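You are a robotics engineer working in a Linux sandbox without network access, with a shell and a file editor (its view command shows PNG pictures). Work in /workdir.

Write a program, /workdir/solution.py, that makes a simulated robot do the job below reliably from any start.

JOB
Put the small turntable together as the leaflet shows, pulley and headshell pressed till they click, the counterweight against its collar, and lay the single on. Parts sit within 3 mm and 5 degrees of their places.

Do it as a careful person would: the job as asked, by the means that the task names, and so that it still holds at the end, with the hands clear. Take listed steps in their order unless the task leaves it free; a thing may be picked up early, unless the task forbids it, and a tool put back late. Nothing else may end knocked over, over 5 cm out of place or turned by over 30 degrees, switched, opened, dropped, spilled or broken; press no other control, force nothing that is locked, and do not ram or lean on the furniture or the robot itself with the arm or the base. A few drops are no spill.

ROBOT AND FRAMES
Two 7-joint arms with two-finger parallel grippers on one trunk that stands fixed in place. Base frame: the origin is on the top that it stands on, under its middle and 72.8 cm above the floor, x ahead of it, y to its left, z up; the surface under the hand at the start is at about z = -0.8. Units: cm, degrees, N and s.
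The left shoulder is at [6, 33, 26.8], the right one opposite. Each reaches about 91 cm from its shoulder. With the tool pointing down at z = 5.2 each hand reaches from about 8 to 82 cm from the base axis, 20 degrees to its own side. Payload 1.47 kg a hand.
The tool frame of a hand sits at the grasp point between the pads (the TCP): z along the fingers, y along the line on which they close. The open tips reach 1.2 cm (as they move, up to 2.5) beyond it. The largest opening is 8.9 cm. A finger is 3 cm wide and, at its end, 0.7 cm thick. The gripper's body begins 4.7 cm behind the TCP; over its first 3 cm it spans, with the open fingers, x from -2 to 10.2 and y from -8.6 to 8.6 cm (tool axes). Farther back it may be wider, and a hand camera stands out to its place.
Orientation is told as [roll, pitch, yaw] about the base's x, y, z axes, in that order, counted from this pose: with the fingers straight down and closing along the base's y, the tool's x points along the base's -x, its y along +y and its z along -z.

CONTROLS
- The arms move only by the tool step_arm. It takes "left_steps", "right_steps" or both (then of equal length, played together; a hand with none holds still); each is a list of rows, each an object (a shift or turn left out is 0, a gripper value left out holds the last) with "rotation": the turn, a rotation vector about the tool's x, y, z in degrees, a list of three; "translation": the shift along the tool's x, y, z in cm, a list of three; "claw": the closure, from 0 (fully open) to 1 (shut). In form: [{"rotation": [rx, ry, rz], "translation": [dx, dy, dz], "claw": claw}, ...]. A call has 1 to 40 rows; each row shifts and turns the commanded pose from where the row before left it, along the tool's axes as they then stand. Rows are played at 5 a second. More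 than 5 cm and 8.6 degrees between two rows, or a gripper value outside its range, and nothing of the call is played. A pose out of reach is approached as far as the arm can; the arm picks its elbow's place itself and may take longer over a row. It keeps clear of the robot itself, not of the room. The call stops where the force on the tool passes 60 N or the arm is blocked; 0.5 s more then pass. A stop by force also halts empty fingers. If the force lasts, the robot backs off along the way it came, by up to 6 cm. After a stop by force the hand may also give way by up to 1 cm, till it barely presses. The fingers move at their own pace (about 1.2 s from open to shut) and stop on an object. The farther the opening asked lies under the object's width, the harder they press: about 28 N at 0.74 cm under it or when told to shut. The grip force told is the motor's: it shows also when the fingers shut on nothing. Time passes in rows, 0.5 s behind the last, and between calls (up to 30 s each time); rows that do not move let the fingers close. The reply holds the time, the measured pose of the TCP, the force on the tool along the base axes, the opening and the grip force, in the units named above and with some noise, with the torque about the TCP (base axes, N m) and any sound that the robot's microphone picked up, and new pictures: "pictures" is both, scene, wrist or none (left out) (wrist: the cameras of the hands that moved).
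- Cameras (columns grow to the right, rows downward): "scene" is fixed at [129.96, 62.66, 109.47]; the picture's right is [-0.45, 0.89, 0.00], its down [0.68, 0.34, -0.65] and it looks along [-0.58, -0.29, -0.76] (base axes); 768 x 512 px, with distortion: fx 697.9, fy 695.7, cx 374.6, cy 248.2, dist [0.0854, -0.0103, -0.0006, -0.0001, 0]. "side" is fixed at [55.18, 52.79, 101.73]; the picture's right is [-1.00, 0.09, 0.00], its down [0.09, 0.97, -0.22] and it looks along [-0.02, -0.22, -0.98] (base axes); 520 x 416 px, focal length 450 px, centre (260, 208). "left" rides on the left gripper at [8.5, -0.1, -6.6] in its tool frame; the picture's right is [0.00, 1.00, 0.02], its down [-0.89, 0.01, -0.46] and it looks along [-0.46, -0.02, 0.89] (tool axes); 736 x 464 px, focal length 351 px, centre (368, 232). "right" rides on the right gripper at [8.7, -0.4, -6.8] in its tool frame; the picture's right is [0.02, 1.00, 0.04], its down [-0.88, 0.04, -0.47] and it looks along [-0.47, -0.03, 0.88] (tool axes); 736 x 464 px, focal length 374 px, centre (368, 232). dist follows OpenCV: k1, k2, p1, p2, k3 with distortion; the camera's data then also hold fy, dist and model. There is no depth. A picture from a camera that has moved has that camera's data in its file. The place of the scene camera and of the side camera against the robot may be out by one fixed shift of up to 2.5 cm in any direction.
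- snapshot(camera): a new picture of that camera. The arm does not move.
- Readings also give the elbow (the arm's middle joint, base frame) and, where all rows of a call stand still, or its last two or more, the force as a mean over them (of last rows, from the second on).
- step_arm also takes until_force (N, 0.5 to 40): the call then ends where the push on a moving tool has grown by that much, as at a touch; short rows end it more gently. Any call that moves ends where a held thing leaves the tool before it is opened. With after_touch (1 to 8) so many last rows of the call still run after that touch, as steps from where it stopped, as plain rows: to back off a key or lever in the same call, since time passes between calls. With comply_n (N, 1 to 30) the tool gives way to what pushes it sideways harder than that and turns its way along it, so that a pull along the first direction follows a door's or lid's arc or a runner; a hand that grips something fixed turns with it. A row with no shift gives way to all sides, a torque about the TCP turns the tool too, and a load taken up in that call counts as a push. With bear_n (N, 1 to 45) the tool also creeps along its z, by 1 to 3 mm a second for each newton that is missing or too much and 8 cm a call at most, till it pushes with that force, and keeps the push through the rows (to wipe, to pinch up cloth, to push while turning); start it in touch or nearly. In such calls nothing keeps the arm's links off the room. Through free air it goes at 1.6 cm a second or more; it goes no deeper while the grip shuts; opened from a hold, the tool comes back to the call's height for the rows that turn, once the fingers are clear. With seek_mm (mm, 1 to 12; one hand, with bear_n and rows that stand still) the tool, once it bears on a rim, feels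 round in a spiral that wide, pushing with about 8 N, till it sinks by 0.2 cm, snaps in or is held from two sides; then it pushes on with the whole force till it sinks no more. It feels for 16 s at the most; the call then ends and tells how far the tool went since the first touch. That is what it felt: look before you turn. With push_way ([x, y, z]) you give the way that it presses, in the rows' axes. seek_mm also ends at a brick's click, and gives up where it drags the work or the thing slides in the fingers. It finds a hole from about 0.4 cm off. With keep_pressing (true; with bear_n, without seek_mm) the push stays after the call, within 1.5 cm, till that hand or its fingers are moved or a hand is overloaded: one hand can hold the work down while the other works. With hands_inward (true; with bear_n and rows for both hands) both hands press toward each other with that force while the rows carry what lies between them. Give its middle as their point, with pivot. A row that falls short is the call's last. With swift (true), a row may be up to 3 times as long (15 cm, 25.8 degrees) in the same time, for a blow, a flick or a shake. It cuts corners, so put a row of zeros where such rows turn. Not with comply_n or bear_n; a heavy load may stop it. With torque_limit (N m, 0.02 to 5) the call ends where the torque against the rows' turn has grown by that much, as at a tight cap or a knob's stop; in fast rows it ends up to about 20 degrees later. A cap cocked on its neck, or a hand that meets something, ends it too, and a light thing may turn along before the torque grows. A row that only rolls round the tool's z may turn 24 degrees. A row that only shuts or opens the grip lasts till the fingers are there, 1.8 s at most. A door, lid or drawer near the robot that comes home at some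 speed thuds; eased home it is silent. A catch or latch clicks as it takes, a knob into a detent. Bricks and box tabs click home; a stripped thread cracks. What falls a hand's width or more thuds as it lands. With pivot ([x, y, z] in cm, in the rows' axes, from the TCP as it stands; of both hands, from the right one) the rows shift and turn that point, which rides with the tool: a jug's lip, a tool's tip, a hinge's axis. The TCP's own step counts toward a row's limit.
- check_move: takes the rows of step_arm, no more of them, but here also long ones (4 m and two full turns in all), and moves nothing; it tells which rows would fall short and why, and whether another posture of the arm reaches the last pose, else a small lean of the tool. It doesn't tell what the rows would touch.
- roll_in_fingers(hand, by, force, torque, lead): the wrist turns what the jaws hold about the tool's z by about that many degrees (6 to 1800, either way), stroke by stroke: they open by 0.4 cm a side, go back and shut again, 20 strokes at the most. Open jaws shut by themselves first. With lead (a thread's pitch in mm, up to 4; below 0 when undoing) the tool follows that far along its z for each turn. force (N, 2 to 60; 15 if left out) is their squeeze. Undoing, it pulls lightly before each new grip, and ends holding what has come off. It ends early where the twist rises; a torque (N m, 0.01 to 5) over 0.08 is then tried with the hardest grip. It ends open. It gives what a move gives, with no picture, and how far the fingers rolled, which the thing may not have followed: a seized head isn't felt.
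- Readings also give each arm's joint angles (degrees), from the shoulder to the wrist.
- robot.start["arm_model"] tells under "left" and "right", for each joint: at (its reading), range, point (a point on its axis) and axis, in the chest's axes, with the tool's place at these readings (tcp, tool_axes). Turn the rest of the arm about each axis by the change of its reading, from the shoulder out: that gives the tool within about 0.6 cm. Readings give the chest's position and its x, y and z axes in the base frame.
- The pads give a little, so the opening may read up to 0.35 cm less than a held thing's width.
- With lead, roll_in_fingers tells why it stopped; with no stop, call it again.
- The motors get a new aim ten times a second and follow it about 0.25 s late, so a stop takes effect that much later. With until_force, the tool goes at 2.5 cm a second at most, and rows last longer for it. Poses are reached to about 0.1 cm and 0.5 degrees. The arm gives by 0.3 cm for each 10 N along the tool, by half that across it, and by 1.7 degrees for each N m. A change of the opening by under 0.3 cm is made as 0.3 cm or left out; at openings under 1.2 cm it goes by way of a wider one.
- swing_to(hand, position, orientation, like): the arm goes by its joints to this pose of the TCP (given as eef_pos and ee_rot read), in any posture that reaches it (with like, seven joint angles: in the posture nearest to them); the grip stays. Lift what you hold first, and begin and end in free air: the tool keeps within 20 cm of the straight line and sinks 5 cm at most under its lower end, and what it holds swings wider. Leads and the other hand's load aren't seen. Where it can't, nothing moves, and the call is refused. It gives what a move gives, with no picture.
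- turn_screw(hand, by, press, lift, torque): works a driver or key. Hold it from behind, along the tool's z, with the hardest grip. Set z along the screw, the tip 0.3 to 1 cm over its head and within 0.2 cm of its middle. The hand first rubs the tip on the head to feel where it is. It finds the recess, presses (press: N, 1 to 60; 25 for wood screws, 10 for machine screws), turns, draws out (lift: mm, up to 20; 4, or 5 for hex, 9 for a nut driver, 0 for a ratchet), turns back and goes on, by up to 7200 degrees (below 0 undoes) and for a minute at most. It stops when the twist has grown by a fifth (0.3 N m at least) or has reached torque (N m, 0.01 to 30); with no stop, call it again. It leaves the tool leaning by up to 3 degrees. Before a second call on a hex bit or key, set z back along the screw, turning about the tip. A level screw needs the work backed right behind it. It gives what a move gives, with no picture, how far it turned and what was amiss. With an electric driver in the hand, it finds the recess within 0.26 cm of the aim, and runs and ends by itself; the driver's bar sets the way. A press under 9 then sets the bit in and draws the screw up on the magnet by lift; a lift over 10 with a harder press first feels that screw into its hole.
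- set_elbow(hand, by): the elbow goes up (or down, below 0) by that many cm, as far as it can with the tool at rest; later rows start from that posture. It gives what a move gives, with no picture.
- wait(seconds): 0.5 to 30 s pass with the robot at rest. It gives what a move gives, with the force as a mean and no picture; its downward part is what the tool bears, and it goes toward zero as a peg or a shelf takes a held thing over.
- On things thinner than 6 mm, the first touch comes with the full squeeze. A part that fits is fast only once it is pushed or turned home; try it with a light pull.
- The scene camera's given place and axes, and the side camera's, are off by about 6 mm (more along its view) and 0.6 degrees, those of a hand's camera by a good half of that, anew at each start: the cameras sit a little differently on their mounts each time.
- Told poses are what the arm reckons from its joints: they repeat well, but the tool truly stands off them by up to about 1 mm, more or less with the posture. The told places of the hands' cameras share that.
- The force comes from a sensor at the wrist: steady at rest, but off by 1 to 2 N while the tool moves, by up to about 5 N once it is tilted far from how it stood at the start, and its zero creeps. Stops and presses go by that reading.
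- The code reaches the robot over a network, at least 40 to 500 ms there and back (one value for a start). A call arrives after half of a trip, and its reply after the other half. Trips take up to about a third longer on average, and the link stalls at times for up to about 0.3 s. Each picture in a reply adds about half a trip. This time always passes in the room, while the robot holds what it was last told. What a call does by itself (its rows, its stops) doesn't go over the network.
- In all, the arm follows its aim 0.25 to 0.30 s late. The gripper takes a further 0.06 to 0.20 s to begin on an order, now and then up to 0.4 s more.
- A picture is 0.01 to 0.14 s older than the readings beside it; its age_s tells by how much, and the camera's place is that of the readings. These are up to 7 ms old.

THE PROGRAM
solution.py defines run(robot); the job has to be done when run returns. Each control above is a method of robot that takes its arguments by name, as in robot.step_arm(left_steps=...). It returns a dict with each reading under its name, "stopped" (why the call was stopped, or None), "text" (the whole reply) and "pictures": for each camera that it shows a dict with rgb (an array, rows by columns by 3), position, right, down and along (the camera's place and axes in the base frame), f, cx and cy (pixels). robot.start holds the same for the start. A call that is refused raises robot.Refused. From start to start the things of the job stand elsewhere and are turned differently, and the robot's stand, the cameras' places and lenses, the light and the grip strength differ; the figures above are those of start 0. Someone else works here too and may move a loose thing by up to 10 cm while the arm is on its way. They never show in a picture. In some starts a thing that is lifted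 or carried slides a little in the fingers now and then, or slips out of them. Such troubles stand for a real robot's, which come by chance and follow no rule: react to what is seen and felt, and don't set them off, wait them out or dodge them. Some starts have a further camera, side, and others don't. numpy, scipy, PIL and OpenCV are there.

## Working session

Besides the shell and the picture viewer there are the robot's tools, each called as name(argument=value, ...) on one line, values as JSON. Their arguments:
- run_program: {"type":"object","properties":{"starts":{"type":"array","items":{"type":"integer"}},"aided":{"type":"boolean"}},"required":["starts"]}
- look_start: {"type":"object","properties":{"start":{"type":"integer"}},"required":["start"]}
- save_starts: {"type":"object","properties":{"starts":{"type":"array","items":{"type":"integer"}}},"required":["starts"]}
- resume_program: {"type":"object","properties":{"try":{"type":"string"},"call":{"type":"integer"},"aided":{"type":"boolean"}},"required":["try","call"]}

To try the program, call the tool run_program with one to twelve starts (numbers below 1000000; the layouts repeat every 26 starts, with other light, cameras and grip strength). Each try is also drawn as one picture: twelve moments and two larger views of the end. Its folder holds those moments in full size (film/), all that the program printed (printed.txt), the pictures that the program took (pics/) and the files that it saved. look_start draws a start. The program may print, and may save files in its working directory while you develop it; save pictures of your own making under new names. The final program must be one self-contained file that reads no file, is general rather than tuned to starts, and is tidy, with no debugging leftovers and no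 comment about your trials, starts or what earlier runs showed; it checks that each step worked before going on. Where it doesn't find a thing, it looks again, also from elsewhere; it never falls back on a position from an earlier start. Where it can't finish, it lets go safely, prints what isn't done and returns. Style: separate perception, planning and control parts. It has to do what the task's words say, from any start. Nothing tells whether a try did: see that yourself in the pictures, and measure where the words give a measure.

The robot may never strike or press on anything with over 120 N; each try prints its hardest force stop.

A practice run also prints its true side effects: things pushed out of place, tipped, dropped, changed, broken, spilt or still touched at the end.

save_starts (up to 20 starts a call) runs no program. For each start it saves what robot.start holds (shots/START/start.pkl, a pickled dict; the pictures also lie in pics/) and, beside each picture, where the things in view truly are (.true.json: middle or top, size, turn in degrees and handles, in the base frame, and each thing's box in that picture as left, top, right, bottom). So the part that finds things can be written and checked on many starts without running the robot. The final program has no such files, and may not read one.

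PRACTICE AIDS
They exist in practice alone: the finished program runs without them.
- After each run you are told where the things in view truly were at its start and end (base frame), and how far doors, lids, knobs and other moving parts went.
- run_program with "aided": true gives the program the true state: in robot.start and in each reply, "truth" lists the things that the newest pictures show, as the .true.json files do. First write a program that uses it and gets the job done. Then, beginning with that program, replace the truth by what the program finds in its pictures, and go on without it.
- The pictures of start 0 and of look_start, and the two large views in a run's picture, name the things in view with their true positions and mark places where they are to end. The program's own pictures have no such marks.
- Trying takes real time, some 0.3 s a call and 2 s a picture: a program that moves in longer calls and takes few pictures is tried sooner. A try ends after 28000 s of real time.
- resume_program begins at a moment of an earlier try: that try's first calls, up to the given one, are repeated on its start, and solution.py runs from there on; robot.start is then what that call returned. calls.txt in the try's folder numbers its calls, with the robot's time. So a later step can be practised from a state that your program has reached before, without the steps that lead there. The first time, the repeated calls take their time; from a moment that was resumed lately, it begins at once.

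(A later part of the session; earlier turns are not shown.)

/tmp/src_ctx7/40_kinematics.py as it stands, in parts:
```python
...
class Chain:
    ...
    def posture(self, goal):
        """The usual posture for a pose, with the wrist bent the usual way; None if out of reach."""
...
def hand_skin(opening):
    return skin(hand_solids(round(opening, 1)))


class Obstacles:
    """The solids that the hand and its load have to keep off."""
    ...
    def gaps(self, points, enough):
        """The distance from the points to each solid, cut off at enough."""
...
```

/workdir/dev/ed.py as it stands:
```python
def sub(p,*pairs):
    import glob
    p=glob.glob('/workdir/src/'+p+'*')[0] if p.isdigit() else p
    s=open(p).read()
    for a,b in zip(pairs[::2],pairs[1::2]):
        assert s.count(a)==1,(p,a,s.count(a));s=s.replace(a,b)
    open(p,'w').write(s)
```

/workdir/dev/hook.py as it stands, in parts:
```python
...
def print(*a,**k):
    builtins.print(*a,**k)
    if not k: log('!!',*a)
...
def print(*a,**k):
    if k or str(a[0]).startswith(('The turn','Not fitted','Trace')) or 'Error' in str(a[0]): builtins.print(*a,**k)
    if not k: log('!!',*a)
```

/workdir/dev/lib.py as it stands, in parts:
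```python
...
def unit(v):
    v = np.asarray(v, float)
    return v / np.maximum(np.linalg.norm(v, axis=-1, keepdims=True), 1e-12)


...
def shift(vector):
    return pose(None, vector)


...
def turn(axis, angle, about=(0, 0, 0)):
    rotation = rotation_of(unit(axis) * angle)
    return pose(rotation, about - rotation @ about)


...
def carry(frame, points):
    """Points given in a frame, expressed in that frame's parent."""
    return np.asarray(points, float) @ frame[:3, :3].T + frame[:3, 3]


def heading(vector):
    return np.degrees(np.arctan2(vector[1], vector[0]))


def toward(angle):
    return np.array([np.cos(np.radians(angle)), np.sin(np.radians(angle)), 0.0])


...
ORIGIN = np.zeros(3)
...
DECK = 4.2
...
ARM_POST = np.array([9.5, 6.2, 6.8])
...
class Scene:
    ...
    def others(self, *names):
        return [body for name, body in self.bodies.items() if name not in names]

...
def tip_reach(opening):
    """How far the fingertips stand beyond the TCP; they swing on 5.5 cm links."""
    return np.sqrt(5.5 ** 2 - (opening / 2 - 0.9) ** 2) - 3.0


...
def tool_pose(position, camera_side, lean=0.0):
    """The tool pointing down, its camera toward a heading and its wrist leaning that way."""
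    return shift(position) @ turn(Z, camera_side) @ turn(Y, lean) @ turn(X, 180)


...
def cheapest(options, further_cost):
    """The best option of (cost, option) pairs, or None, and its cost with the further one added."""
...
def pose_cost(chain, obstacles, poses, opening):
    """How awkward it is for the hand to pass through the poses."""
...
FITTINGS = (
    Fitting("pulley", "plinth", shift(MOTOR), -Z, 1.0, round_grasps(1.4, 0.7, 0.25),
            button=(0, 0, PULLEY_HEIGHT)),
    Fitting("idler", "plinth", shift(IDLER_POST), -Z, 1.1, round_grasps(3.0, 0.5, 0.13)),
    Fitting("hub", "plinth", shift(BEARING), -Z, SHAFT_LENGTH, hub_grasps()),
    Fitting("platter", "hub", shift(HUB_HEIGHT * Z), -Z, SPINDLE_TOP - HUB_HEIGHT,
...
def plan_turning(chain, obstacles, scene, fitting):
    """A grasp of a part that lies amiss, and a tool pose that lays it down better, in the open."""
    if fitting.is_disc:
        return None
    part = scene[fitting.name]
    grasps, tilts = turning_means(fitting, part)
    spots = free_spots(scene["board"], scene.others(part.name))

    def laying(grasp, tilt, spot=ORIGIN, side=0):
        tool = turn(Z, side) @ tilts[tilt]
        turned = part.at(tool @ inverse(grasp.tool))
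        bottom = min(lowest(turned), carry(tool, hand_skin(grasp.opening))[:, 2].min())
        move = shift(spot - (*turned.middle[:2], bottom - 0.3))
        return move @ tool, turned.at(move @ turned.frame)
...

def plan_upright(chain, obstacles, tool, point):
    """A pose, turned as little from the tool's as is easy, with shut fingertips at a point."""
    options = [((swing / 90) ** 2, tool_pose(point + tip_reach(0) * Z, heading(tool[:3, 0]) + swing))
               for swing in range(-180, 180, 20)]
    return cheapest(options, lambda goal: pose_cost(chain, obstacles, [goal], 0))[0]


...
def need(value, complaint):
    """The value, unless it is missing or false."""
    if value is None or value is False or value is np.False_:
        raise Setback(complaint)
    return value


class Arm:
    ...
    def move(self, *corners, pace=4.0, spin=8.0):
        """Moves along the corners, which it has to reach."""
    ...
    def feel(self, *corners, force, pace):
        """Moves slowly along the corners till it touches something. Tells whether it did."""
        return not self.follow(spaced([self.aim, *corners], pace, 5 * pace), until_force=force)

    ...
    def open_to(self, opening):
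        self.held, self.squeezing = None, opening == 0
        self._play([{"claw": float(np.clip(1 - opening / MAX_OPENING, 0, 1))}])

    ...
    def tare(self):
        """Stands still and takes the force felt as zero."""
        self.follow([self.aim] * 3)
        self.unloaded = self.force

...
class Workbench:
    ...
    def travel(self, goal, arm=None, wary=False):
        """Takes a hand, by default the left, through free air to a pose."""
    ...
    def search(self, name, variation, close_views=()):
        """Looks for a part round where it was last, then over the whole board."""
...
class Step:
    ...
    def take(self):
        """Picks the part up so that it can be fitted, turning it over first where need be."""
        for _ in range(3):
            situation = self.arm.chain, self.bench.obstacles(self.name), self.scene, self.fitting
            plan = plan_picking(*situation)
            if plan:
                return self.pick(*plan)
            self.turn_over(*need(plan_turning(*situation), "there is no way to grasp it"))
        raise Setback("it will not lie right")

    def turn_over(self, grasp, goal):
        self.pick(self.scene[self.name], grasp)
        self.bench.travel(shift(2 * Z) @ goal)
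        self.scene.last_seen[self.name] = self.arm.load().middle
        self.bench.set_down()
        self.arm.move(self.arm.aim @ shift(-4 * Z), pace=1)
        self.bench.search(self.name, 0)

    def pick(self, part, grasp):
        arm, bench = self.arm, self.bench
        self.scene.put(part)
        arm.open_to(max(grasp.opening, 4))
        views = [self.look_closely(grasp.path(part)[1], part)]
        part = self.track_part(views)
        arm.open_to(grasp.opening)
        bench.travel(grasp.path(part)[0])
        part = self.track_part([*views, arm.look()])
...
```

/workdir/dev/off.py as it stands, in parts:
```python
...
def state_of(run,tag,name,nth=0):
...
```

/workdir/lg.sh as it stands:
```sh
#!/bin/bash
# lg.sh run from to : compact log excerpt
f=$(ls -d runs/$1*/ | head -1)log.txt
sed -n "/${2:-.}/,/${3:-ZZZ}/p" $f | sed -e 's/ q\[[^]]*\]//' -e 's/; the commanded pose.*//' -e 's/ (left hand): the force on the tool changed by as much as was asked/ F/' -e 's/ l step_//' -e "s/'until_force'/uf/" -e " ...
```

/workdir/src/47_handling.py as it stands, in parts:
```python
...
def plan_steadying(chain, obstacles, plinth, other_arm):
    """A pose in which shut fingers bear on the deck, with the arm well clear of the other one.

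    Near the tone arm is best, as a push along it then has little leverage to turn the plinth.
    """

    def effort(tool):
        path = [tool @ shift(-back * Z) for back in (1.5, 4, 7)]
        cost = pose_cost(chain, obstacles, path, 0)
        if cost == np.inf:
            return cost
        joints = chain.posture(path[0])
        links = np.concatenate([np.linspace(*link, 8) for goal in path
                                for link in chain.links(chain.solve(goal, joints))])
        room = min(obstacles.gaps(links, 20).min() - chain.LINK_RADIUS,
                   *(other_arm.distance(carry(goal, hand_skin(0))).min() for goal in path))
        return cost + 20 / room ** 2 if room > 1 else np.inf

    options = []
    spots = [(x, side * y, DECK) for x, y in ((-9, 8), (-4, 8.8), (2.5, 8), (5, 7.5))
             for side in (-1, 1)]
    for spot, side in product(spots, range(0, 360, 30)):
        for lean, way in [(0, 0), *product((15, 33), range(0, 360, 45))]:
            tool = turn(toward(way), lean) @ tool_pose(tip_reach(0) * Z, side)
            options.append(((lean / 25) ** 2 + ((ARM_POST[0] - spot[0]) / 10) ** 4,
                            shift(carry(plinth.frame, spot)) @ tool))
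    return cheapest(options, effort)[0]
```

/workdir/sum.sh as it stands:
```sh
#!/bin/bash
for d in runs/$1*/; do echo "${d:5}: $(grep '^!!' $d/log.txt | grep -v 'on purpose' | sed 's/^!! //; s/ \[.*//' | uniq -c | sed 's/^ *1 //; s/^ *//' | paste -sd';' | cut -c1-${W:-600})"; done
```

run_program(starts=[130,141,142,156], aided=true)

```text
start 130: the program ran to its end; ended at 587 s after 346 calls; force stops 0; side effects: none; picture: runs/043_start130/film.png
truly, at the start (base frame, cm): turntable plinth middle [60.4, 20.5, 5.0], turned 3.0 degrees; idler wheel middle [59.6, 36.1, 0.6], turned -173.0 degrees; platter hub middle [82.8, 33.8, 2.7], turned -99.0 degrees; teal platter middle [34.2, 18.0, 2.8], turned 49.0 degrees; tone arm middle [22.1, 22.6, 4.2], turned -179.0 degrees; counterweight middle [47.2, 33.3, 1.3], turned 180.0 degrees; centre adaptor middle [68.8, 38.0, 0.5], turned 60.0 degrees; vinyl single middle [84.2, 18.9, 2.7], turned 180.0 degrees; motor pulley middle [62.5, 34.9, 0.8], turned 59.0 degrees; headshell middle [37.0, 32.6, 1.2], turned 72.0 degrees; leaflet middle [60.3, -10.4, 12.5], turned 178.0 degrees; red work board middle [58.3, 22.3, 2.5], turned -179.0 degrees
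truly, at the end (base frame, cm): turntable plinth middle [60.4, 20.5, 5.0], turned 3.0 degrees; idler wheel middle [53.6, 17.7, 6.5], turned -144.0 degrees; platter hub middle [56.9, 20.3, 6.9], turned -68.0 degrees; teal platter middle [56.9, 20.3, 7.9], turned 37.0 degrees; tone arm middle [69.7, 23.2, 8.4], turned 3.0 degrees; counterweight middle [69.4, 29.7, 9.3], turned 3.0 degrees; centre adaptor middle [56.9, 20.3, 9.1], turned -26.0 degrees; vinyl single middle [56.9, 20.4, 8.5], turned 164.0 degrees; motor pulley middle [51.8, 16.3, 6.4], turned 122.0 degrees; headshell middle [70.9, 14.0, 9.2], turned 3.0 degrees; red work board middle [58.3, 22.3, 2.5], turned -179.0 degrees; leaflet middle [60.3, -10.4, 12.5], turned 178.0 degrees
The turntable is put together.

start 141: the program ran to its end; ended at 597 s after 350 calls; force stops 0; side effects: none; picture: runs/043_start141/film.png
truly, at the start (base frame, cm): turntable plinth middle [54.2, 10.8, 5.5], turned 177.0 degrees; idler wheel middle [54.5, 33.7, 0.2], turned 145.0 degrees; platter hub middle [85.7, 26.4, 3.2], turned -175.0 degrees; teal platter middle [30.8, 13.2, 3.3], turned -76.0 degrees; tone arm middle [19.2, 19.0, 4.6], turned 175.0 degrees; counterweight middle [45.2, 27.1, 1.7], turned 175.0 degrees; centre adaptor middle [63.0, 26.1, 1.3], turned -25.0 degrees; vinyl single middle [80.6, 9.2, 3.1], turned 157.0 degrees; motor pulley middle [59.2, 25.9, 1.3], turned 37.0 degrees; headshell middle [36.2, 30.1, 1.6], turned -82.0 degrees; leaflet middle [43.8, -14.6, 12.9], turned 169.0 degrees; red work board middle [55.2, 15.1, 2.9], turned 175.0 degrees
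truly, at the end (base frame, cm): turntable plinth middle [53.8, 10.8, 5.5], turned 177.0 degrees; idler wheel middle [60.8, 12.8, 7.0], turned 115.0 degrees; platter hub middle [57.3, 10.7, 7.4], turned -142.0 degrees; teal platter middle [57.3, 10.6, 8.4], turned -85.0 degrees; tone arm middle [44.2, 9.2, 8.8], turned 176.0 degrees; counterweight middle [43.8, 2.8, 9.7], turned 176.0 degrees; centre adaptor middle [57.3, 10.7, 9.6], turned -33.0 degrees; vinyl single middle [57.4, 10.8, 8.9], turned 102.0 degrees; motor pulley middle [62.8, 14.0, 6.9], turned 63.0 degrees; headshell middle [44.1, 18.5, 9.6], turned 176.0 degrees; red work board middle [55.2, 15.1, 2.9], turned 175.0 degrees; leaflet middle [43.8, -14.6, 12.9], turned 169.0 degrees
truly, parts that move: white player clock key slides from 0 (shut) to 3 (open) mm: -0 at the start, -0 to -0 on the way, -0 at the end; clock reset key slides from 0 (shut) to 3 (open) mm: -0 at the start, -0 to -0 on the way, -0 at the end; black player clock key slides from 0 (shut) to 3 (open) mm: -0 at the start, -0 to -0 on the way, -0 at the end
The turntable is put together.

start 142: the program ran to its end; ended at 484 s after 298 calls; force stops 0; side effects: none; picture: runs/043_start142/film.png
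truly, at the start (base frame, cm): turntable plinth middle [54.5, 24.0, 4.9], turned 172.0 degrees; idler wheel middle [61.2, 42.7, 0.5], turned -125.0 degrees; platter hub middle [81.9, 46.1, 2.6], turned -144.0 degrees; teal platter middle [32.0, 23.2, 2.7], turned -12.0 degrees; tone arm middle [19.6, 26.7, 4.1], turned -174.0 degrees; counterweight middle [43.7, 39.4, 1.2], turned -174.0 degrees; centre adaptor middle [72.5, 36.3, 0.7], turned -1.0 degrees; vinyl single middle [81.8, 28.1, 2.6], turned -3.0 degrees; motor pulley middle [46.5, 41.8, 0.7], turned -3.0 degrees; headshell middle [36.6, 36.4, 1.1], turned -138.0 degrees; leaflet middle [53.9, -1.0, 12.4], turned -168.0 degrees
truly, at the end (base frame, cm): turntable plinth middle [54.5, 24.0, 4.9], turned 172.0 degrees; idler wheel middle [61.7, 25.4, 6.4], turned -109.0 degrees; platter hub middle [58.0, 23.5, 6.8], turned -109.0 degrees; teal platter middle [58.0, 23.5, 7.8], turned -32.0 degrees; tone arm middle [44.8, 23.0, 8.3], turned 172.0 degrees; counterweight middle [43.9, 16.7, 9.2], turned 172.0 degrees; centre adaptor middle [58.0, 23.5, 9.0], turned 1.0 degrees; vinyl single middle [58.0, 23.6, 8.4], turned -23.0 degrees; motor pulley middle [63.7, 26.5, 6.3], turned -26.0 degrees; headshell middle [45.4, 32.3, 9.1], turned 172.0 degrees; leaflet middle [53.9, -1.0, 12.4], turned -168.0 degrees; red work board middle [55.7, 29.3, 2.4], turned -174.0 degrees
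truly, parts that move: black player clock key slides from 0 (shut) to 3 (open) mm: -0 at the start, -0 to -0 on the way, -0 at the end; clock reset key slides from 0 (shut) to 3 (open) mm: -0 at the start, -0 to -0 on the way, -0 at the end
The turntable is put together.

start 156: the program ran to its end; ended at 941 s after 438 calls; force stops 0; side effects: none; picture: runs/043_start156/film.png
truly, at the start (base frame, cm): turntable plinth middle [60.4, 20.5, 5.0], turned 3.0 degrees; idler wheel middle [59.6, 36.1, 0.6], turned -173.0 degrees; platter hub middle [82.8, 33.8, 2.7], turned -99.0 degrees; teal platter middle [34.2, 18.0, 2.8], turned 49.0 degrees; tone arm middle [22.1, 22.6, 4.2], turned -179.0 degrees; counterweight middle [47.2, 33.3, 1.3], turned 180.0 degrees; centre adaptor middle [68.8, 38.0, 0.5], turned 60.0 degrees; vinyl single middle [84.2, 18.9, 2.7], turned 180.0 degrees; motor pulley middle [62.5, 34.9, 0.8], turned 59.0 degrees; headshell middle [37.0, 32.6, 1.2], turned 72.0 degrees; leaflet middle [60.3, -10.4, 12.5], turned 178.0 degrees; red work board middle [58.3, 22.3, 2.5], turned -179.0 degrees
truly, at the end (base frame, cm): turntable plinth middle [60.2, 20.4, 5.0], turned 3.0 degrees; idler wheel middle [53.4, 17.7, 6.5], turned -139.0 degrees; platter hub middle [56.7, 20.2, 6.9], turned -57.0 degrees; teal platter middle [56.7, 20.2, 7.9], turned 32.0 degrees; tone arm middle [69.5, 23.1, 8.4], turned 3.0 degrees; counterweight middle [69.2, 29.5, 9.3], turned 3.0 degrees; centre adaptor middle [56.7, 20.2, 9.1], turned 33.0 degrees; vinyl single middle [82.2, 20.0, 2.9], turned 172.0 degrees; motor pulley middle [51.6, 16.2, 6.4], turned 123.0 degrees; headshell middle [70.6, 13.8, 9.2], turned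 3.0 degrees; red work board middle [58.3, 22.3, 2.5], turned -179.0 degrees; leaflet middle [60.3, -10.4, 12.5], turned 178.0 degrees
Not fitted: single.
```

```bash
cd /workdir && ./sum.sh 043; W=190 ./lg.sh 043_start156 "attempt 0 single" "attempt 2 single" | grep -v "^best_fit\|^-- measure" | head -70
```

```text
043_start130/: headshell: it is not where it was;The turntable is put together.
043_start141/: headshell: the fingers missed it;The turntable is put together.
043_start142/: The turntable is put together.
043_start156/: tone arm: it slipped out of the fingers;single: it slipped out of the fingers;8 single: there is no way to grasp it;Not fitted: single.
==== -- attempt 0 single @341 rss 237
sits: False [-5.93 27.46] 
-- take single @341
plan_picking: grasp 1 side 27 cost 0.3 (5s)
  #342 686.5 1  p[55.8,19.91,15.28] r[-0.1,12.2,-161.7] F[-0.2,0.0,-0.3] w4.02 
  #343 689.2 8  p[74.53,25.16,16.95] r[42.8,1.4,-154.0] F[-0.3,0.4,-0.2] w4.02 
  #344 690.8 l swing 0  p[74.51,25.2,16.89] r[42.7,1.5,-153.7] F[-0.3,0.1,-0.6] w4.02 
  #345 692.5 4  p[76.8,25.82,12.85] r[47.8,-0.2,-153.4] F[-0.2,0.2,-0.4] w4.02 
track_part: single [84.23 18.95  2.73] tilt 0.0 yaw -63.2 ERR [0.03 0.05 0.03] (tilt 0 yaw 180.0) 
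  #347 694.5 1  p[76.8,25.83,12.92] r[47.8,-0.1,-153.3] F[-0.1,0.2,-0.3] w2.81 
  #348 696.2 4  p[79.17,29.04,6.55] r[47.9,-0.1,-153.4] F[0.1,0.3,-0.1] w2.81 
track_part: single [84.23 18.93  2.74] tilt 0.0 yaw -63.2 ERR [0.03 0.03 0.04] (tilt 0 yaw 180.0) 
  #350 698.0 1  p[79.13,29.01,6.51] r[47.8,-0.1,-153.3] F[-0.1,0.2,-0.3] w2.81 
  ~ single [84.2, 18.9, 2.7] -> [84.4, 18.4, 3.3] 180.0 13
  #351 703.7 24 {uf: 7} p[80.43,26.52,6.9] r[70.0,-0.1,-153.3] F[-0.1,0.3,-0.4] w2.81 
  #352 705.4 1  p[80.45,26.49,6.93] r[70.0,-0.1,-153.3] F[0.0,0.4,0.0] w0.16 
  #353 706.9 3  p[80.45,26.5,6.93] r[70.0,-0.1,-153.3] F[0.0,0.3,-0.1] w0.16 
  ~ single [84.5, 18.3, 3.5] -> [84.7, 17.9, 13.0] 180.0 1
  #354 709.6 9  p[80.35,26.65,13.11] r[89.8,-0.1,-153.1] F[0.2,0.2,-0.4] w0.16 
-- offer single @354
  ~ single [84.7, 17.9, 13.0] -> [82.2, 20.0, 2.9] 172.0 18
  #356 713.2 10  p[71.98,27.58,17.16] r[88.1,0.0,-167.8] F[0.3,0.2,-0.3] w0.0 stopped in row 5 (left hand): the held thing left the tool
!! single: it slipped out of the fingers
==== -- attempt 1 single @356 rss 237
  #357 714.7 3  p[71.99,27.58,17.14] r[88.2,0.0,-168.0] F[0.3,0.3,-0.1] w0.0 
  #358 717.5 l wait 0 {'seconds': 2} p[71.99,27.58,17.14] r[88.2,0.0,-168.0] F[0.3,0.3,-0.3] w0.0 
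  #360 724.4 19  p[69.91,8.83,24.61] r[-12.5,-1.7,111.4] F[-0.5,0.3,-0.1] w0.0 
  #361 726.6 1  p[69.94,8.82,24.56] r[-12.9,-1.8,111.4] F[-0.3,0.2,-0.3] w8.89 
  #363 730.8 13  p[69.6,16.15,26.31] r[0.0,25.2,-170.0] F[-0.2,0.1,-0.1] w8.89 
  #365 734.2 10  p[74.75,28.81,24.73] r[14.4,-5.0,-121.8] F[-0.5,0.4,-0.6] w8.89 
find_disc: single single [82.23 20.    2.89] tilt 17.2 yaw 1.3 ERR [ 0.03 -0.   -0.01] (tilt 18 yaw 172.0) 
sits: False [-5.69 25.56] 
-- take single @366
plan_picking: None (6s)
!! single: there is no way to grasp it
==== -- attempt 2 single @366 rss 237
```

View /workdir/runs/043_start156/film.png

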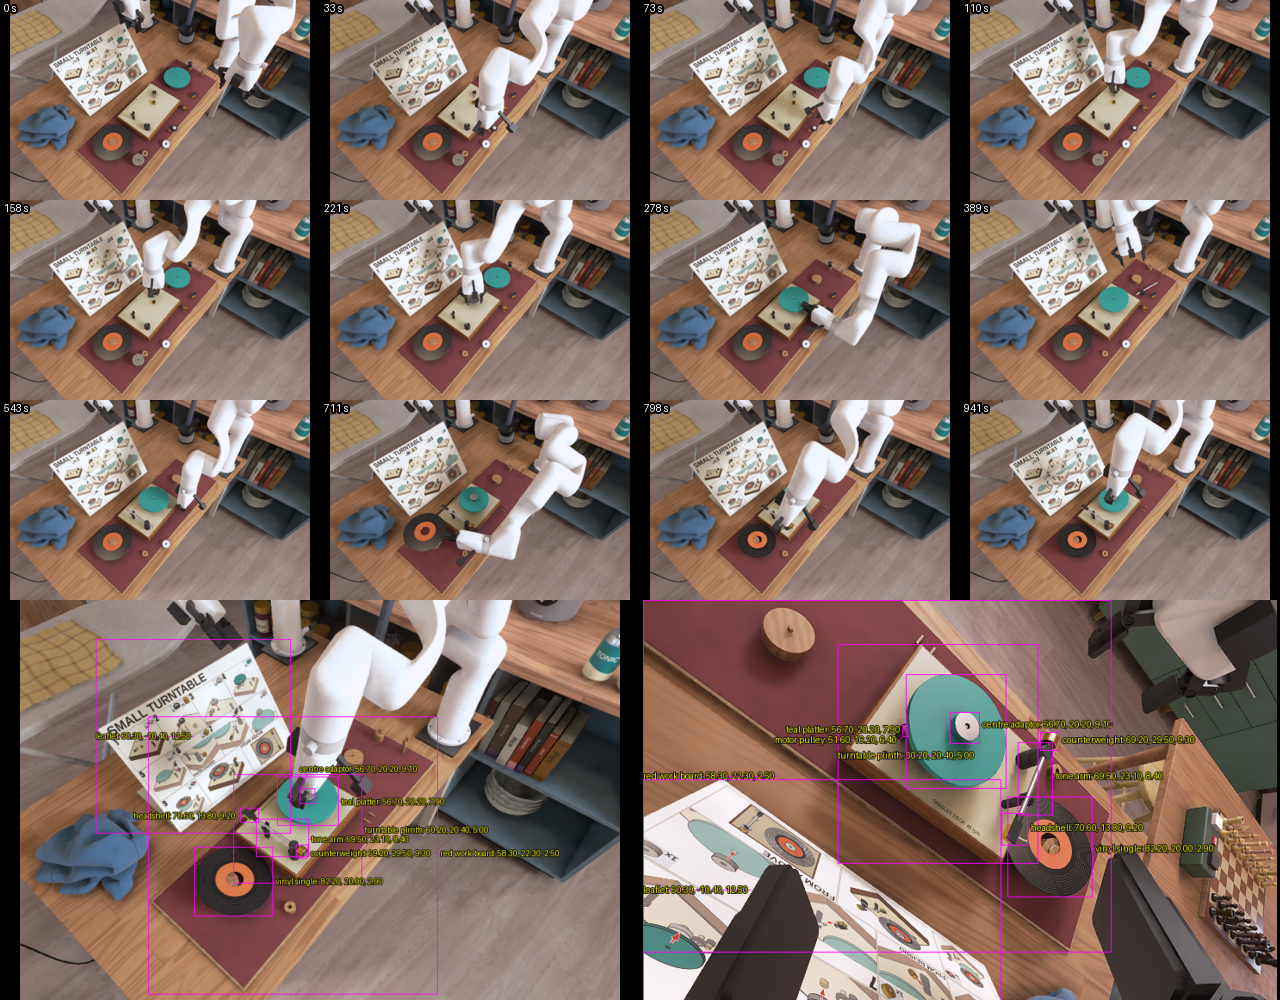

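```bash
cd /workdir && sed -n '/^class Obstacles/,$p' src/40_kinematics.py && cat src/42_views.py && cat dev/mkres.py dev/resume.py dev/only.py
```

```text
class Obstacles:
    """The solids that the hand and its load have to keep off."""

    def __init__(self, bodies):
        placed = [(solid, body.frame @ solid.frame) for body in bodies for solid in body.solids
                  if not isinstance(solid, Spot)]
        self.solids = [(solid, inverse(frame)) for solid, frame in placed]
        self.centres = np.array([frame[:3, 3] for _, frame in placed])
        self.extents = np.array([np.abs(frame[:3, :3]) @ solid.half for solid, frame in placed])

    def gaps(self, points, enough):
        """The distance from the points to each solid, cut off at enough."""
        low, high = points.min(0) - enough, points.max(0) + enough
        near = np.all((self.centres + self.extents > low) & (self.centres - self.extents < high), 1)
        gaps = np.full(len(self.solids), float(enough))
        for index in np.flatnonzero(near):
            solid, unframe = self.solids[index]
            gaps[index] = min(enough, solid.distance(carry(unframe, points)).min())
        return gaps

    def crowding(self, points, poses):
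        """Grows as points that ride through the poses come near things; infinite if they touch."""
        gaps = np.min([self.gaps(carry(frame, points), 0.8) for frame in poses], axis=0)
        return np.inf if gaps.min() < 0.03 else 3 * ((1 - gaps / 0.8) ** 2).sum()


def spaced(corners, pace, spin):
    """Poses along the corners that speed up and slow down, at most pace and spin apart."""
    lengths = [max(np.divide(separation(a, b), (pace, spin))) + 1e-9
               for a, b in zip(corners, corners[1:])]
    marks = np.r_[0, np.cumsum(lengths)]
    speeds = np.array([1 / 3])
    while speeds.sum() < marks[-1]:
        ramp = np.arange(1, len(speeds) + 2) / 3
        speeds = np.minimum(1, np.minimum(ramp, ramp[::-1]))
    places = np.interp(np.cumsum(speeds) / speeds.sum() * marks[-1], marks, range(len(corners)))
    legs = np.minimum(places.astype(int), len(corners) - 2)
    return [between(corners[leg], corners[leg + 1], at - leg) for leg, at in zip(legs, places)]


def sweeps(chain, start, goal):
    """Ways between two poses: straight with a short or long turn, and along the joints' arcs."""
    x, y, z, w = Rotation.from_matrix((goal @ inverse(start))[:3, :3]).as_quat()
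    short = wrapped(2 * heading((w, z)))
    tilted = turn(Z, -short, goal[:3, 3]) @ goal
    for angle in (short, short - 360 * np.sign(short)):
        distance, tilt = separation(start, tilted)
        shares = np.linspace(0, 1, 2 + int(max(distance / 2.5, (abs(angle) + tilt) / 10)))
        for early in (0, 1, -1):
            poses = []
            for share in shares:
                lead = early * min(share, 1 - share)
                frame = turn(Z, (share + lead) * angle) @ between(start, tilted, share - lead)
                poses.append(pose(frame[:3, :3], between(start, goal, share)[:3, 3]))
            yield poses
    ends = [chain.posture(frame) for frame in (start, goal)]
    if all(joints is not None for joints in ends):
        count = 3 + int(np.abs(ends[0] - ends[1]).max() / 3)
        yield [start, *(chain.forward(j)[0] for j in np.linspace(*ends, count)[1:-1]), goal]


def plan_leg(chain, joints, start, goal, riders, obstacles, margin=3.0):
    """Corner poses of a way to the goal, raised till the riding points clear everything."""
    needed = np.min([obstacles.gaps(carry(end, riders), margin) for end in (start, goal)], 0) - 0.1
    best, best_cost = None, np.inf
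    for sweep in sweeps(chain, start, goal):
        lowest = min(start[2, 3], goal[2, 3])
        for height in lowest + np.array([0, 2, 4, 7, 10, 14, 19, 25]):
            poses = [shift(max(height - frame[2, 3], 0) * Z) @ frame for frame in sweep]
            if all((obstacles.gaps(carry(f, riders), margin) >= needed).all() for f in poses):
                onward = poses if height > start[2, 3] + 1 else poses[1:]
                strain = chain.trace([*onward, goal], joints)
                if strain + len(poses) / 10 < best_cost:
                    best, best_cost = [*poses, goal], strain + len(poses) / 10
                if strain < 1.5:
                    return best
    if best is None and margin > 1:
        return plan_leg(chain, joints, start, goal, riders, obstacles, margin / 2)
    return best


def plan_route(chain, joints, start, goal, riders, obstacles):
    """A direct way to the goal or, failing that, one by a pose above and beside either end."""
    route = plan_leg(chain, joints, start, goal, riders, obstacles)
    for offset, end in product(((-12, 0, 10), (0, 12, 10), (12, 0, 10)), (goal, start)):
        via = shift(offset) @ end
        posture = None if route else chain.posture(via)
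        if posture is not None and obstacles.gaps(carry(via, riders), 2).min() == 2:
            first = plan_leg(chain, joints, start, via, riders, obstacles)
            second = first and plan_leg(chain, posture, via, goal, riders, obstacles)
            route = second and first + second
    return route


def cheapest(options, further_cost):
    """The best option of (cost, option) pairs, or None, and its cost with the further one added."""
    best, best_cost = None, np.inf
    for cost, option in sorted(options, key=lambda pair: pair[0]):
        if cost > best_cost - 0.1:
            break
        cost += further_cost(option)
        if cost < best_cost:
            best, best_cost = option, cost
    return best, best_cost


def aimed(camera, tool, target, distance, raised=8):
    """The tool shifted till its camera sees the target, some degrees over the picture's middle."""
    return shift(target - carry(tool @ camera @ turn(X, raised), distance * Z)) @ tool


def pose_cost(chain, obstacles, poses, opening):
    """How awkward it is for the hand to pass through the poses."""
    crowding = obstacles.crowding(hand_skin(opening), poses)
    joints = chain.posture(poses[0]) if crowding < np.inf else None
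    if joints is None:
        return np.inf
    return crowding + chain.trace(poses, joints) + (joints[6] / 200) ** 2


def plan_viewpoint(chain, camera, obstacles, target, distance, side, lean):
    """A tool pose that looks at the target, as near to the wished side and lean as is easy."""
    outward = np.cross(target - chain.shoulder, Z)
    options = [((swing / 45) ** 2 + (tilt / 30) ** 2,
                aimed(camera, turn(outward, tilt) @ tool_pose(ORIGIN, side + swing, lean),
                      target, distance))
               for swing, tilt in product(range(-180, 180, 30), range(-30, 61, 15))]
    return cheapest(options, lambda tool: 3 * pose_cost(chain, obstacles, [tool], MAX_OPENING))[0]


def plan_close_look(chain, camera, obstacles, riders, tool, part):
    """A pose, turned like the tool, from which the camera looks past the fingers at the part."""

    def effort(goal):
        joints = chain.posture(goal)
        if joints is None or obstacles.gaps(carry(goal, riders), 2).min() < 2:
            return np.inf
        return chain.strain(joints)

    distance = 15 + min(part.extent, 6)
    options = [(farther / 5 + (19 - raised) / 10,
                aimed(camera, tool, part.middle, distance + farther, raised))
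               for farther, raised in product((0, 3, 6, 10), (19, 10, 0))]
    options += [(4 + height / 5, shift(height * Z) @ tool) for height in (5, 8, 12)]
    return cheapest(options, effort)[0]


def plan_lookout(chain, camera, joints, obstacles, eye, target):
    """A tool pose whose camera watches the target from a point, at any roll."""
    facing = shift(eye) @ aligning(Z, target - eye)

    def effort(tool):
        cost = pose_cost(chain, obstacles, [tool], MAX_OPENING)
        return cost if cost == np.inf else cost + np.abs(chain.posture(tool) - joints).sum() / 200

    return cheapest([(0, facing @ turn(Z, roll) @ turn(X, -8) @ inverse(camera))
                     for roll in range(0, 360, 15)], effort)[0]


import sys,pickle,glob,numpy as np
run,tag,name=sys.argv[1:4];nth=int(sys.argv[4]) if len(sys.argv)>4 else 0
ST=pickle.load(open(glob.glob(f'/workdir/runs/{run}*/log.pkl')[0],'rb'))[1]
st=[s for s in ST if s[1].startswith(tag) and s[2]==name][nth]
def L(x):
    if isinstance(x,np.ndarray): return x.tolist()
    if isinstance(x,(list,tuple)): return [L(y) for y in x]
    return x
am=pickle.load(open('/workdir/shots/0/start.pkl','rb'))['arm_model']
open('/workdir/dev/state.py','w').write('ST=%r\nAM=%r\n'%(L(st),am));print('call',st[0])
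def resumed(robot):
    robot.start={**robot.wait(seconds=0.5),'arm_model':AM,'pictures':{h:robot.snapshot(camera=h)['pictures'][h] for h in('left','right')}}
    b=Workbench(robot);A=np.array
    b.scene.put(*[model(n,A(f)) for n,f in ST[3] if n!='table']);b.scene.assembled=ST[4]
    if ST[5]: b.arm.held,b.arm.held_width=model(ST[5][0],A(ST[5][1])),b.arm.opening
    b.arm.aim=A(ST[6]);b.arm.mount.correction=A(ST[8]);b.arm.mount.deck=A(ST[9]);b.lookout.mount.correction=A(ST[10])
    b.arm.post=plan_viewpoint(b.arm.chain,b.arm.camera,b.obstacles(wary=True),carry(b.scene['board'].frame,(-27,9,0)),31,70,0)
    b.scene.last_seen.update(globals().get('LAST',{}))
    return b
def run(robot):
    j=Job(resumed(robot))
    for s in j.steps: s.earlier_clicks=-1 if s.name in j.scene.assembled else 0
    j.assemble()
def _only(j):
    for s in j.open_steps()[:globals().get('NSTEPS',1)]: j.persist(s.name,s.attempt,5)
Job.assemble=_only
```

```bash
cd /workdir && cat > /tmp/e.py <<'EOF'
exec(open('dev/ed.py').read())
sub('47', '''    if fitting.is_disc:
        return None
    part = scene[fitting.name]
''', '''    part = scene[fitting.name]
''', '''def plan_upright(''', '''def plan_shoving(chain, obstacles, scene, fitting):
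    """Where shut fingertips meet a leaning disc's low side, and the shove that tips it over."""
    disc = scene[fitting.name]
    downhill = np.cross(np.cross(Z, disc.up), disc.up)
    if np.linalg.norm(downhill) < 0.08:
        return None
    foot, shove = disc.middle + (disc.extent - 1) * unit(downhill), -4 * unit(downhill * (1, 1, 0))
    options = [((swing / 60) ** 2, tool_pose(foot + (tip_reach(0) + 0.2) * Z, heading(downhill) + swing))
               for swing in range(-120, 121, 30)]
    touch, _ = cheapest(options, lambda tool: pose_cost(
        chain, obstacles, [shift(step) @ tool for step in (4 * Z, ORIGIN, shove, shove + 7 * Z)], 0))
    return None if touch is None else (touch, shove)


def plan_upright(''')
sub('80', '''            self.turn_over(*need(plan_turning(*situation), "there is no way to grasp it"))
''', '''            if self.fitting.is_disc:
                self.tip_over(*need(plan_shoving(*situation), "there is no way to grasp it"))
            else:
                self.turn_over(*need(plan_turning(*situation), "there is no way to grasp it"))
            self.bench.search(self.name, 0)
''', '''        self.arm.move(self.arm.aim @ shift(-4 * Z), pace=1)
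        self.bench.search(self.name, 0)
''', '''        self.arm.move(self.arm.aim @ shift(-4 * Z), pace=1)

    def tip_over(self, touch, shove):
        arm = self.arm
        arm.open_to(0)
        self.bench.travel(shift(4 * Z) @ touch)
        arm.tare()
        arm.feel(shift(-0.5 * Z) @ touch, force=3, pace=0.2)
        arm.feel(shift(shove - 0.1 * Z) @ arm.aim, force=6, pace=0.3)
        arm.move(shift(7 * Z) @ arm.aim, pace=0.4)
''')
EOF
python3 /tmp/e.py; python3 dev/mkres.py 043_start156 "attempt 2" single; ./build.sh dev/dbg.py dev/state.py dev/resume.py dev/hook.py && python3 -c "import solution"
```

```text
call 366
```

resume_program(try="043_start156", call=366, aided=true)

```text
start 156: the program ran to its end; ended at 972 s after 83 calls; force stops 0; side effects: none; picture: runs/044_start156/film.png
truly, at the start (base frame, cm): turntable plinth middle [60.4, 20.5, 5.0], turned 3.0 degrees; idler wheel middle [59.6, 36.1, 0.6], turned -173.0 degrees; platter hub middle [82.8, 33.8, 2.7], turned -99.0 degrees; teal platter middle [34.2, 18.0, 2.8], turned 49.0 degrees; tone arm middle [22.1, 22.6, 4.2], turned -179.0 degrees; counterweight middle [47.2, 33.3, 1.3], turned 180.0 degrees; centre adaptor middle [68.8, 38.0, 0.5], turned 60.0 degrees; vinyl single middle [84.2, 18.9, 2.7], turned 180.0 degrees; motor pulley middle [62.5, 34.9, 0.8], turned 59.0 degrees; headshell middle [37.0, 32.6, 1.2], turned 72.0 degrees; leaflet middle [60.3, -10.4, 12.5], turned 178.0 degrees; red work board middle [58.3, 22.3, 2.5], turned -179.0 degrees
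truly, at the end (base frame, cm): turntable plinth middle [60.2, 20.4, 5.0], turned 3.0 degrees; idler wheel middle [53.4, 17.7, 6.5], turned -139.0 degrees; platter hub middle [56.7, 20.2, 6.9], turned -57.0 degrees; teal platter middle [56.7, 20.2, 7.9], turned 32.0 degrees; tone arm middle [69.5, 23.1, 8.4], turned 3.0 degrees; counterweight middle [69.2, 29.5, 9.3], turned 3.0 degrees; centre adaptor middle [56.7, 20.2, 9.1], turned 33.0 degrees; vinyl single middle [82.2, 20.0, 2.9], turned 172.0 degrees; motor pulley middle [51.6, 16.2, 6.4], turned 123.0 degrees; headshell middle [70.6, 13.8, 9.2], turned 3.0 degrees; red work board middle [58.3, 22.3, 2.5], turned -179.0 degrees; leaflet middle [60.3, -10.4, 12.5], turned 178.0 degrees
```

```bash
cd /workdir; ./sum.sh 044; cat runs/044_start156/printed.txt | tail -5; W=190 ./lg.sh 044 "attempt 0 single" "attempt 2 single" | grep -v "^best_fit\|^-- measure" | head -30; cat dev/off.py
```

```text
044_start156/: 9 single: there is no way to grasp it
==== -- attempt 0 single @3 rss 110
sits: False [-5.69 25.56] 
-- take single @3
plan_picking: None (7s)
!! single: there is no way to grasp it
==== -- attempt 1 single @3 rss 110
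  #4 746.7 l wait 0 {'seconds': 2} p[74.75,28.79,24.76] r[14.4,-4.9,-121.9] F[-0.6,0.2,-0.5] w8.89 
  #6 752.4 15  p[76.65,13.63,28.37] r[-15.3,16.0,138.9] F[-0.5,0.3,-0.2] w8.89 
  #8 755.6 9  p[77.95,17.46,29.26] r[0.0,25.2,-170.3] F[-0.4,-0.1,0.0] w8.89 
  #10 759.1 9  p[76.75,31.03,26.64] r[27.7,1.1,-122.4] F[-0.5,0.2,-0.1] w8.89 
sits: False [-5.69 25.52] 
-- take single @11
plan_picking: None (9s)
!! single: there is no way to grasp it
==== -- attempt 2 single @11 rss 130
import sys;sys.path.insert(0,'/workdir/dev')
from lib import *
import pickle,json,glob,time
from viz import overlay,fit_dims
from rect import tile,rect
exec(open('/workdir/dev/dbg.py').read().split('VIEWLOG=[]')[0])
STARTS=sorted(int(p.split('/')[-2]) for p in glob.glob('/workdir/shots/*/start.pkl'))
def truth(s):
    T={}
    for f in glob.glob(f'/workdir/shots/{s}/pics/*.true.json'):
        for t in json.load(open(f))['things']: T[t['name']]=t
    return T
def load(s):
    return pickle.load(open(f'/workdir/shots/{s}/start.pkl','rb')),from_truth(truth(s).values())
def views_of(run,mount=None):
    f=glob.glob(f'/workdir/runs/{run}*/log.pkl')[0];V,extra=pickle.load(open(f,'rb'));out=[]
    for p,c,fs in V:
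        m=mount or Mount()
        if not mount: m.correction=c
        if not isinstance(p['rgb'],np.ndarray) or p['rgb'].ndim<3: p['rgb']=cv2.imdecode(np.asarray(p['rgb']),1)
        out.append(View(p,m,[Body(n,hand_solids(o)[:k],fr) if n in('fingers','hand') else model(n,fr) for n,fr,o,k in fs]))
    return out,extra
SURVEYS=(0,27,2,3,31,6,58,7,8,9,11,38)
def survey_of(s):
    m=Mount();raw,_=pickle.load(open(f'/workdir/runs/009_start{s}/log.pkl','rb'))
    V=[View({**p,'rgb':cv2.imdecode(p['rgb'],1)},m,[Body(n,hand_solids(o)[:k],fr) for n,fr,o,k in fs]) for p,c,fs in raw[-9:-1]]
    m.correction,bs=pickle.load(open('/workdir/dev/survey.pkl','rb'))[s];S=Scene();S.put(*[model(*b) for b in bs])
    m.deck=np.median(hues(np.concatenate([main_colours(S["plinth"],v) for v in V])),0);return V,S
def state_of(run,tag,name,nth=0):
    V,ST=views_of(run);st=[s for s in ST if s[1].startswith(tag) and s[2]==name][nth]
    S=Scene();S.put(*[model(n,f) for n,f in st[3] if n!='table']);S.assembled=st[4]
    start=pickle.load(open('/workdir/shots/0/start.pkl','rb'))
    class A: pass
    a=A();a.n=st[0];a.held=st[5] and model(*st[5]);a.aim,a.tool,a.corr,a.deck,a.rcorr,a.rtool=st[6:12]
    a.chain=Chain(start,'left');a.rchain=Chain(start,'right');a.V=V;a.S=S
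    a.obst=lambda *ig:Obstacles([model('mast',pose()),model('pillar',shift((6,33,0))),*S.others(*ig),Body('hand',hand_solids(8.9),a.rtool),model('leaflet',S['board'].frame)])
    return a
def why(a,name,part,grasp):
    bodies=[*a.S.others(name),Body('hand',hand_solids(8.9),a.rtool),model('leaflet',a.S['board'].frame)]
    path=grasp.path(part)
    g=min((min(Obstacles([b]).gaps(carry(f,hand_skin(grasp.opening)),2).min() for f in path),b.name) for b in bodies)
    q=a.chain.posture(path[0])
    return '%s %.2f q%s %s'%(g[1],g[0],None if q is None else q.round().astype(int),'' if q is None else round(a.chain.trace(path,q),1))
```

```bash
cd /workdir && sed -n '/^def tool_pose/,/^class/p' src/40_kinematics.py | head -12; cat > /tmp/s1.py <<'EOF'
exec(open('/workdir/dev/off.py').read())
a=state_of('043_start156','attempt 2','single')
S=a.S;disc=S['single'];ob=a.obst('single')
downhill=np.cross(np.cross(Z,disc.up),disc.up);print(disc.up,downhill,disc.extent)
bodies=S.others('single')
for inset in (1,2.5):
  foot=disc.middle+(disc.extent-inset)*unit(downhill);print(foot)
  for sw in range(-180,180,30):
    t=tool_pose(foot+(tip_reach(0)+.2)*Z,heading(downhill)+sw)
    g=min((Obstacles([b]).gaps(carry(t,hand_skin(0)),2).min(),b.name) for b in bodies)
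    q=a.chain.posture(t)
    print(sw,g,None if q is None else q.round())
EOF
python3 /tmp/s1.py
```

```text
def tool_pose(position, camera_side, lean=0.0):
    """The tool pointing down, its camera toward a heading and its wrist leaning that way."""
    return shift(position) @ turn(Z, camera_side) @ turn(Y, lean) @ turn(X, 180)


class Chain:
[-0.25  0.15  0.96] [-0.24  0.14 -0.09] 8.75
[75.85 23.75  0.6 ]
-180 (np.float64(0.38752036567528236), 'plinth') [  8.  63.   0.  52.  -0.  65. -23.]
-150 (np.float64(0.6675511574753996), 'plinth') [ 8. 63.  0. 52. -0. 65.  7.]
-120 (np.float64(0.38703376712005605), 'plinth') [ 8. 63.  0. 52. -0. 65. 37.]
-90 (np.float64(0.30295308438036117), 'tone arm') [ 8. 63.  0. 52. -0. 65. 67.]
-60 (np.float64(0.36810999338914496), 'tone arm') [ 8. 63.  0. 52. -0. 65. 97.]
-30 (np.float64(-0.4355501946670117), 'counterweight') [  8.  63.   0.  52.  -0.  65. 127.]
0 (np.float64(-0.6827242807502921), 'counterweight') [  8.  63.   0.  52.  -0.  65. 157.]
30 (np.float64(-0.39823414356012077), 'tone arm') None
60 (np.float64(-0.38774673604204146), 'plinth') [   8.   63.    0.   52.   -0.   65. -143.]
90 (np.float64(-0.4975690128226773), 'headshell') [   8.   63.    0.   52.   -0.   65. -113.]
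120 (np.float64(0.479968498152366), 'tone arm') [  8.  63.   0.  52.  -0.  65. -83.]
150 (np.float64(0.25316011880825096), 'tone arm') [  8.  63.   0.  52.  -0.  65. -53.]
[77.09 23.03  1.04]
-180 (np.float64(1.1724146366182626), 'board') [  8.  69.   0.  40.  -0.  71. -22.]
-150 (np.float64(1.1724146344796225), 'board') [ 8. 69.  0. 40. -0. 71.  8.]
-120 (np.float64(1.1724146347025353), 'board') [ 8. 69.  0. 40. -0. 71. 38.]
-90 (np.float64(1.1724146360591365), 'board') [ 8. 69.  0. 40. -0. 71. 67.]
-60 (np.float64(1.1724146448418997), 'board') [ 8. 69.  0. 40. -0. 71. 97.]
-30 (np.float64(-0.16353884054667978), 'counterweight') [  8.  69.   0.  40.  -0.  71. 127.]
0 (np.float64(-0.6489088344604763), 'tone arm') [  8.  69.   0.  40.  -0.  71. 157.]
30 (np.float64(-0.3492399649389225), 'tone arm') None
60 (np.float64(-0.48306103393561806), 'plinth') [   8.   69.    0.   40.   -0.   71. -143.]
90 (np.float64(-0.30055800881582306), 'headshell') [   8.   69.    0.   40.   -0.   71. -113.]
120 (np.float64(1.1724146448418997), 'board') [  8.  69.   0.  40.  -0.  71. -82.]
150 (np.float64(1.1724146460332474), 'board') [  8.  69.   0.  40.  -0.  71. -52.]
```

```bash
cd /workdir && cat > /tmp/e.py <<'EOF'
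exec(open('dev/ed.py').read())
s=open('src/47_handling.py').read()
i=s.index('def plan_shoving');j=s.index('def plan_upright')
s=s[:i]+'''def fingertip_poses(point):
    """Tool poses with shut fingertips at a point, each with the cost of its lean."""
    return [((lean / 25) ** 2,
             shift(point) @ turn(toward(way), lean) @ tool_pose(tip_reach(0) * Z, side))
            for side in range(0, 360, 30)
            for lean, way in [(0, 0), *product((15, 33), range(0, 360, 45))]]


def plan_shoving(chain, obstacles, scene, fitting):
    """A pose with shut fingertips over a leaning disc's low side, and the shove that tips it."""
    disc = scene[fitting.name]
    downhill = np.cross(np.cross(Z, disc.up), disc.up)
    if np.linalg.norm(downhill) < 0.08:
        return None
    shove = -4 * unit(downhill * (1, 1, 0))

    def effort(tool):
        path = [shift(step) @ tool for step in (3 * Z, ORIGIN, shove, shove + 6 * Z)]
        return pose_cost(chain, obstacles, path, 0) + max(tool[:3, 0] @ shove, 0)

    touch, _ = cheapest(fingertip_poses(disc.middle + (disc.extent - 2) * unit(downhill) + Z / 2),
                        effort)
    return None if touch is None else (touch, shove)


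'''+s[j:]
open('src/47_handling.py','w').write(s)
sub('47','''    options = []
    spots = [(x, side * y, DECK) for x, y in ((-9, 8), (-4, 8.8), (2.5, 8), (5, 7.5))
             for side in (-1, 1)]
    for spot, side in product(spots, range(0, 360, 30)):
        for lean, way in [(0, 0), *product((15, 33), range(0, 360, 45))]:
            tool = turn(toward(way), lean) @ tool_pose(tip_reach(0) * Z, side)
            options.append(((lean / 25) ** 2 + ((ARM_POST[0] - spot[0]) / 10) ** 4,
                            shift(carry(plinth.frame, spot)) @ tool))
    return cheapest(options, effort)[0]
''','''    spots = [(x, side * y, DECK) for x, y in ((-9, 8), (-4, 8.8), (2.5, 8), (5, 7.5))
             for side in (-1, 1)]
    return cheapest([(cost + ((ARM_POST[0] - spot[0]) / 10) ** 4, tool) for spot in spots
                     for cost, tool in fingertip_poses(carry(plinth.frame, spot))], effort)[0]
''')
sub('80','''shift(4 * Z) @ touch)
        arm.tare()
        arm.feel(shift(-0.5 * Z) @ touch''','''shift(3 * Z) @ touch)
        arm.tare()
        arm.feel(shift(-Z) @ touch''','shift(7 * Z) @ arm.aim, pace=0.4','shift(6 * Z) @ arm.aim, pace=0.4')
EOF
python3 /tmp/e.py; ./build.sh dev/dbg.py dev/state.py dev/resume.py dev/only.py dev/hook.py; cat > /tmp/s1.py <<'EOF'
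exec(open('/workdir/dev/off.py').read())
a=state_of('043_start156','attempt 2','single')
t=time.time();r=plan_shoving(a.chain,a.obst('single'),a.S,FITTINGS[-1]);print(r,time.time()-t)
EOF
python3 /tmp/s1.py
```

```text
(array([[ 0.86,  0.48,  0.18, 76.23],
       [ 0.51, -0.84, -0.18, 23.71],
       [ 0.07,  0.25, -0.97,  3.73],
       [ 0.  ,  0.  ,  0.  ,  1.  ]]), array([ 3.45, -2.03,  0.  ])) 3.920912504196167
```

resume_program(try="043_start156", call=366, aided=true)

```text
start 156: the program ran to its end; ended at 1491 s after 234 calls; force stops 0; side effects: none; picture: runs/045_start156/film.png
truly, at the start (base frame, cm): turntable plinth middle [60.4, 20.5, 5.0], turned 3.0 degrees; idler wheel middle [59.6, 36.1, 0.6], turned -173.0 degrees; platter hub middle [82.8, 33.8, 2.7], turned -99.0 degrees; teal platter middle [34.2, 18.0, 2.8], turned 49.0 degrees; tone arm middle [22.1, 22.6, 4.2], turned -179.0 degrees; counterweight middle [47.2, 33.3, 1.3], turned 180.0 degrees; centre adaptor middle [68.8, 38.0, 0.5], turned 60.0 degrees; vinyl single middle [84.2, 18.9, 2.7], turned 180.0 degrees; motor pulley middle [62.5, 34.9, 0.8], turned 59.0 degrees; headshell middle [37.0, 32.6, 1.2], turned 72.0 degrees; leaflet middle [60.3, -10.4, 12.5], turned 178.0 degrees; red work board middle [58.3, 22.3, 2.5], turned -179.0 degrees
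truly, at the end (base frame, cm): turntable plinth middle [60.2, 20.4, 5.0], turned 3.0 degrees; teal platter middle [56.7, 20.2, 7.9], turned 32.0 degrees; tone arm middle [69.5, 23.1, 8.4], turned 3.0 degrees; counterweight middle [69.2, 29.5, 9.3], turned 3.0 degrees; centre adaptor middle [56.7, 20.2, 9.1], turned 33.0 degrees; vinyl single middle [83.0, 20.0, 2.9], turned 171.0 degrees; motor pulley middle [51.6, 16.2, 6.4], turned 123.0 degrees; headshell middle [70.6, 13.8, 9.2], turned 3.0 degrees; leaflet middle [60.3, -10.4, 12.5], turned 178.0 degrees; red work board middle [58.3, 22.2, 2.5], turned -179.0 degrees
```

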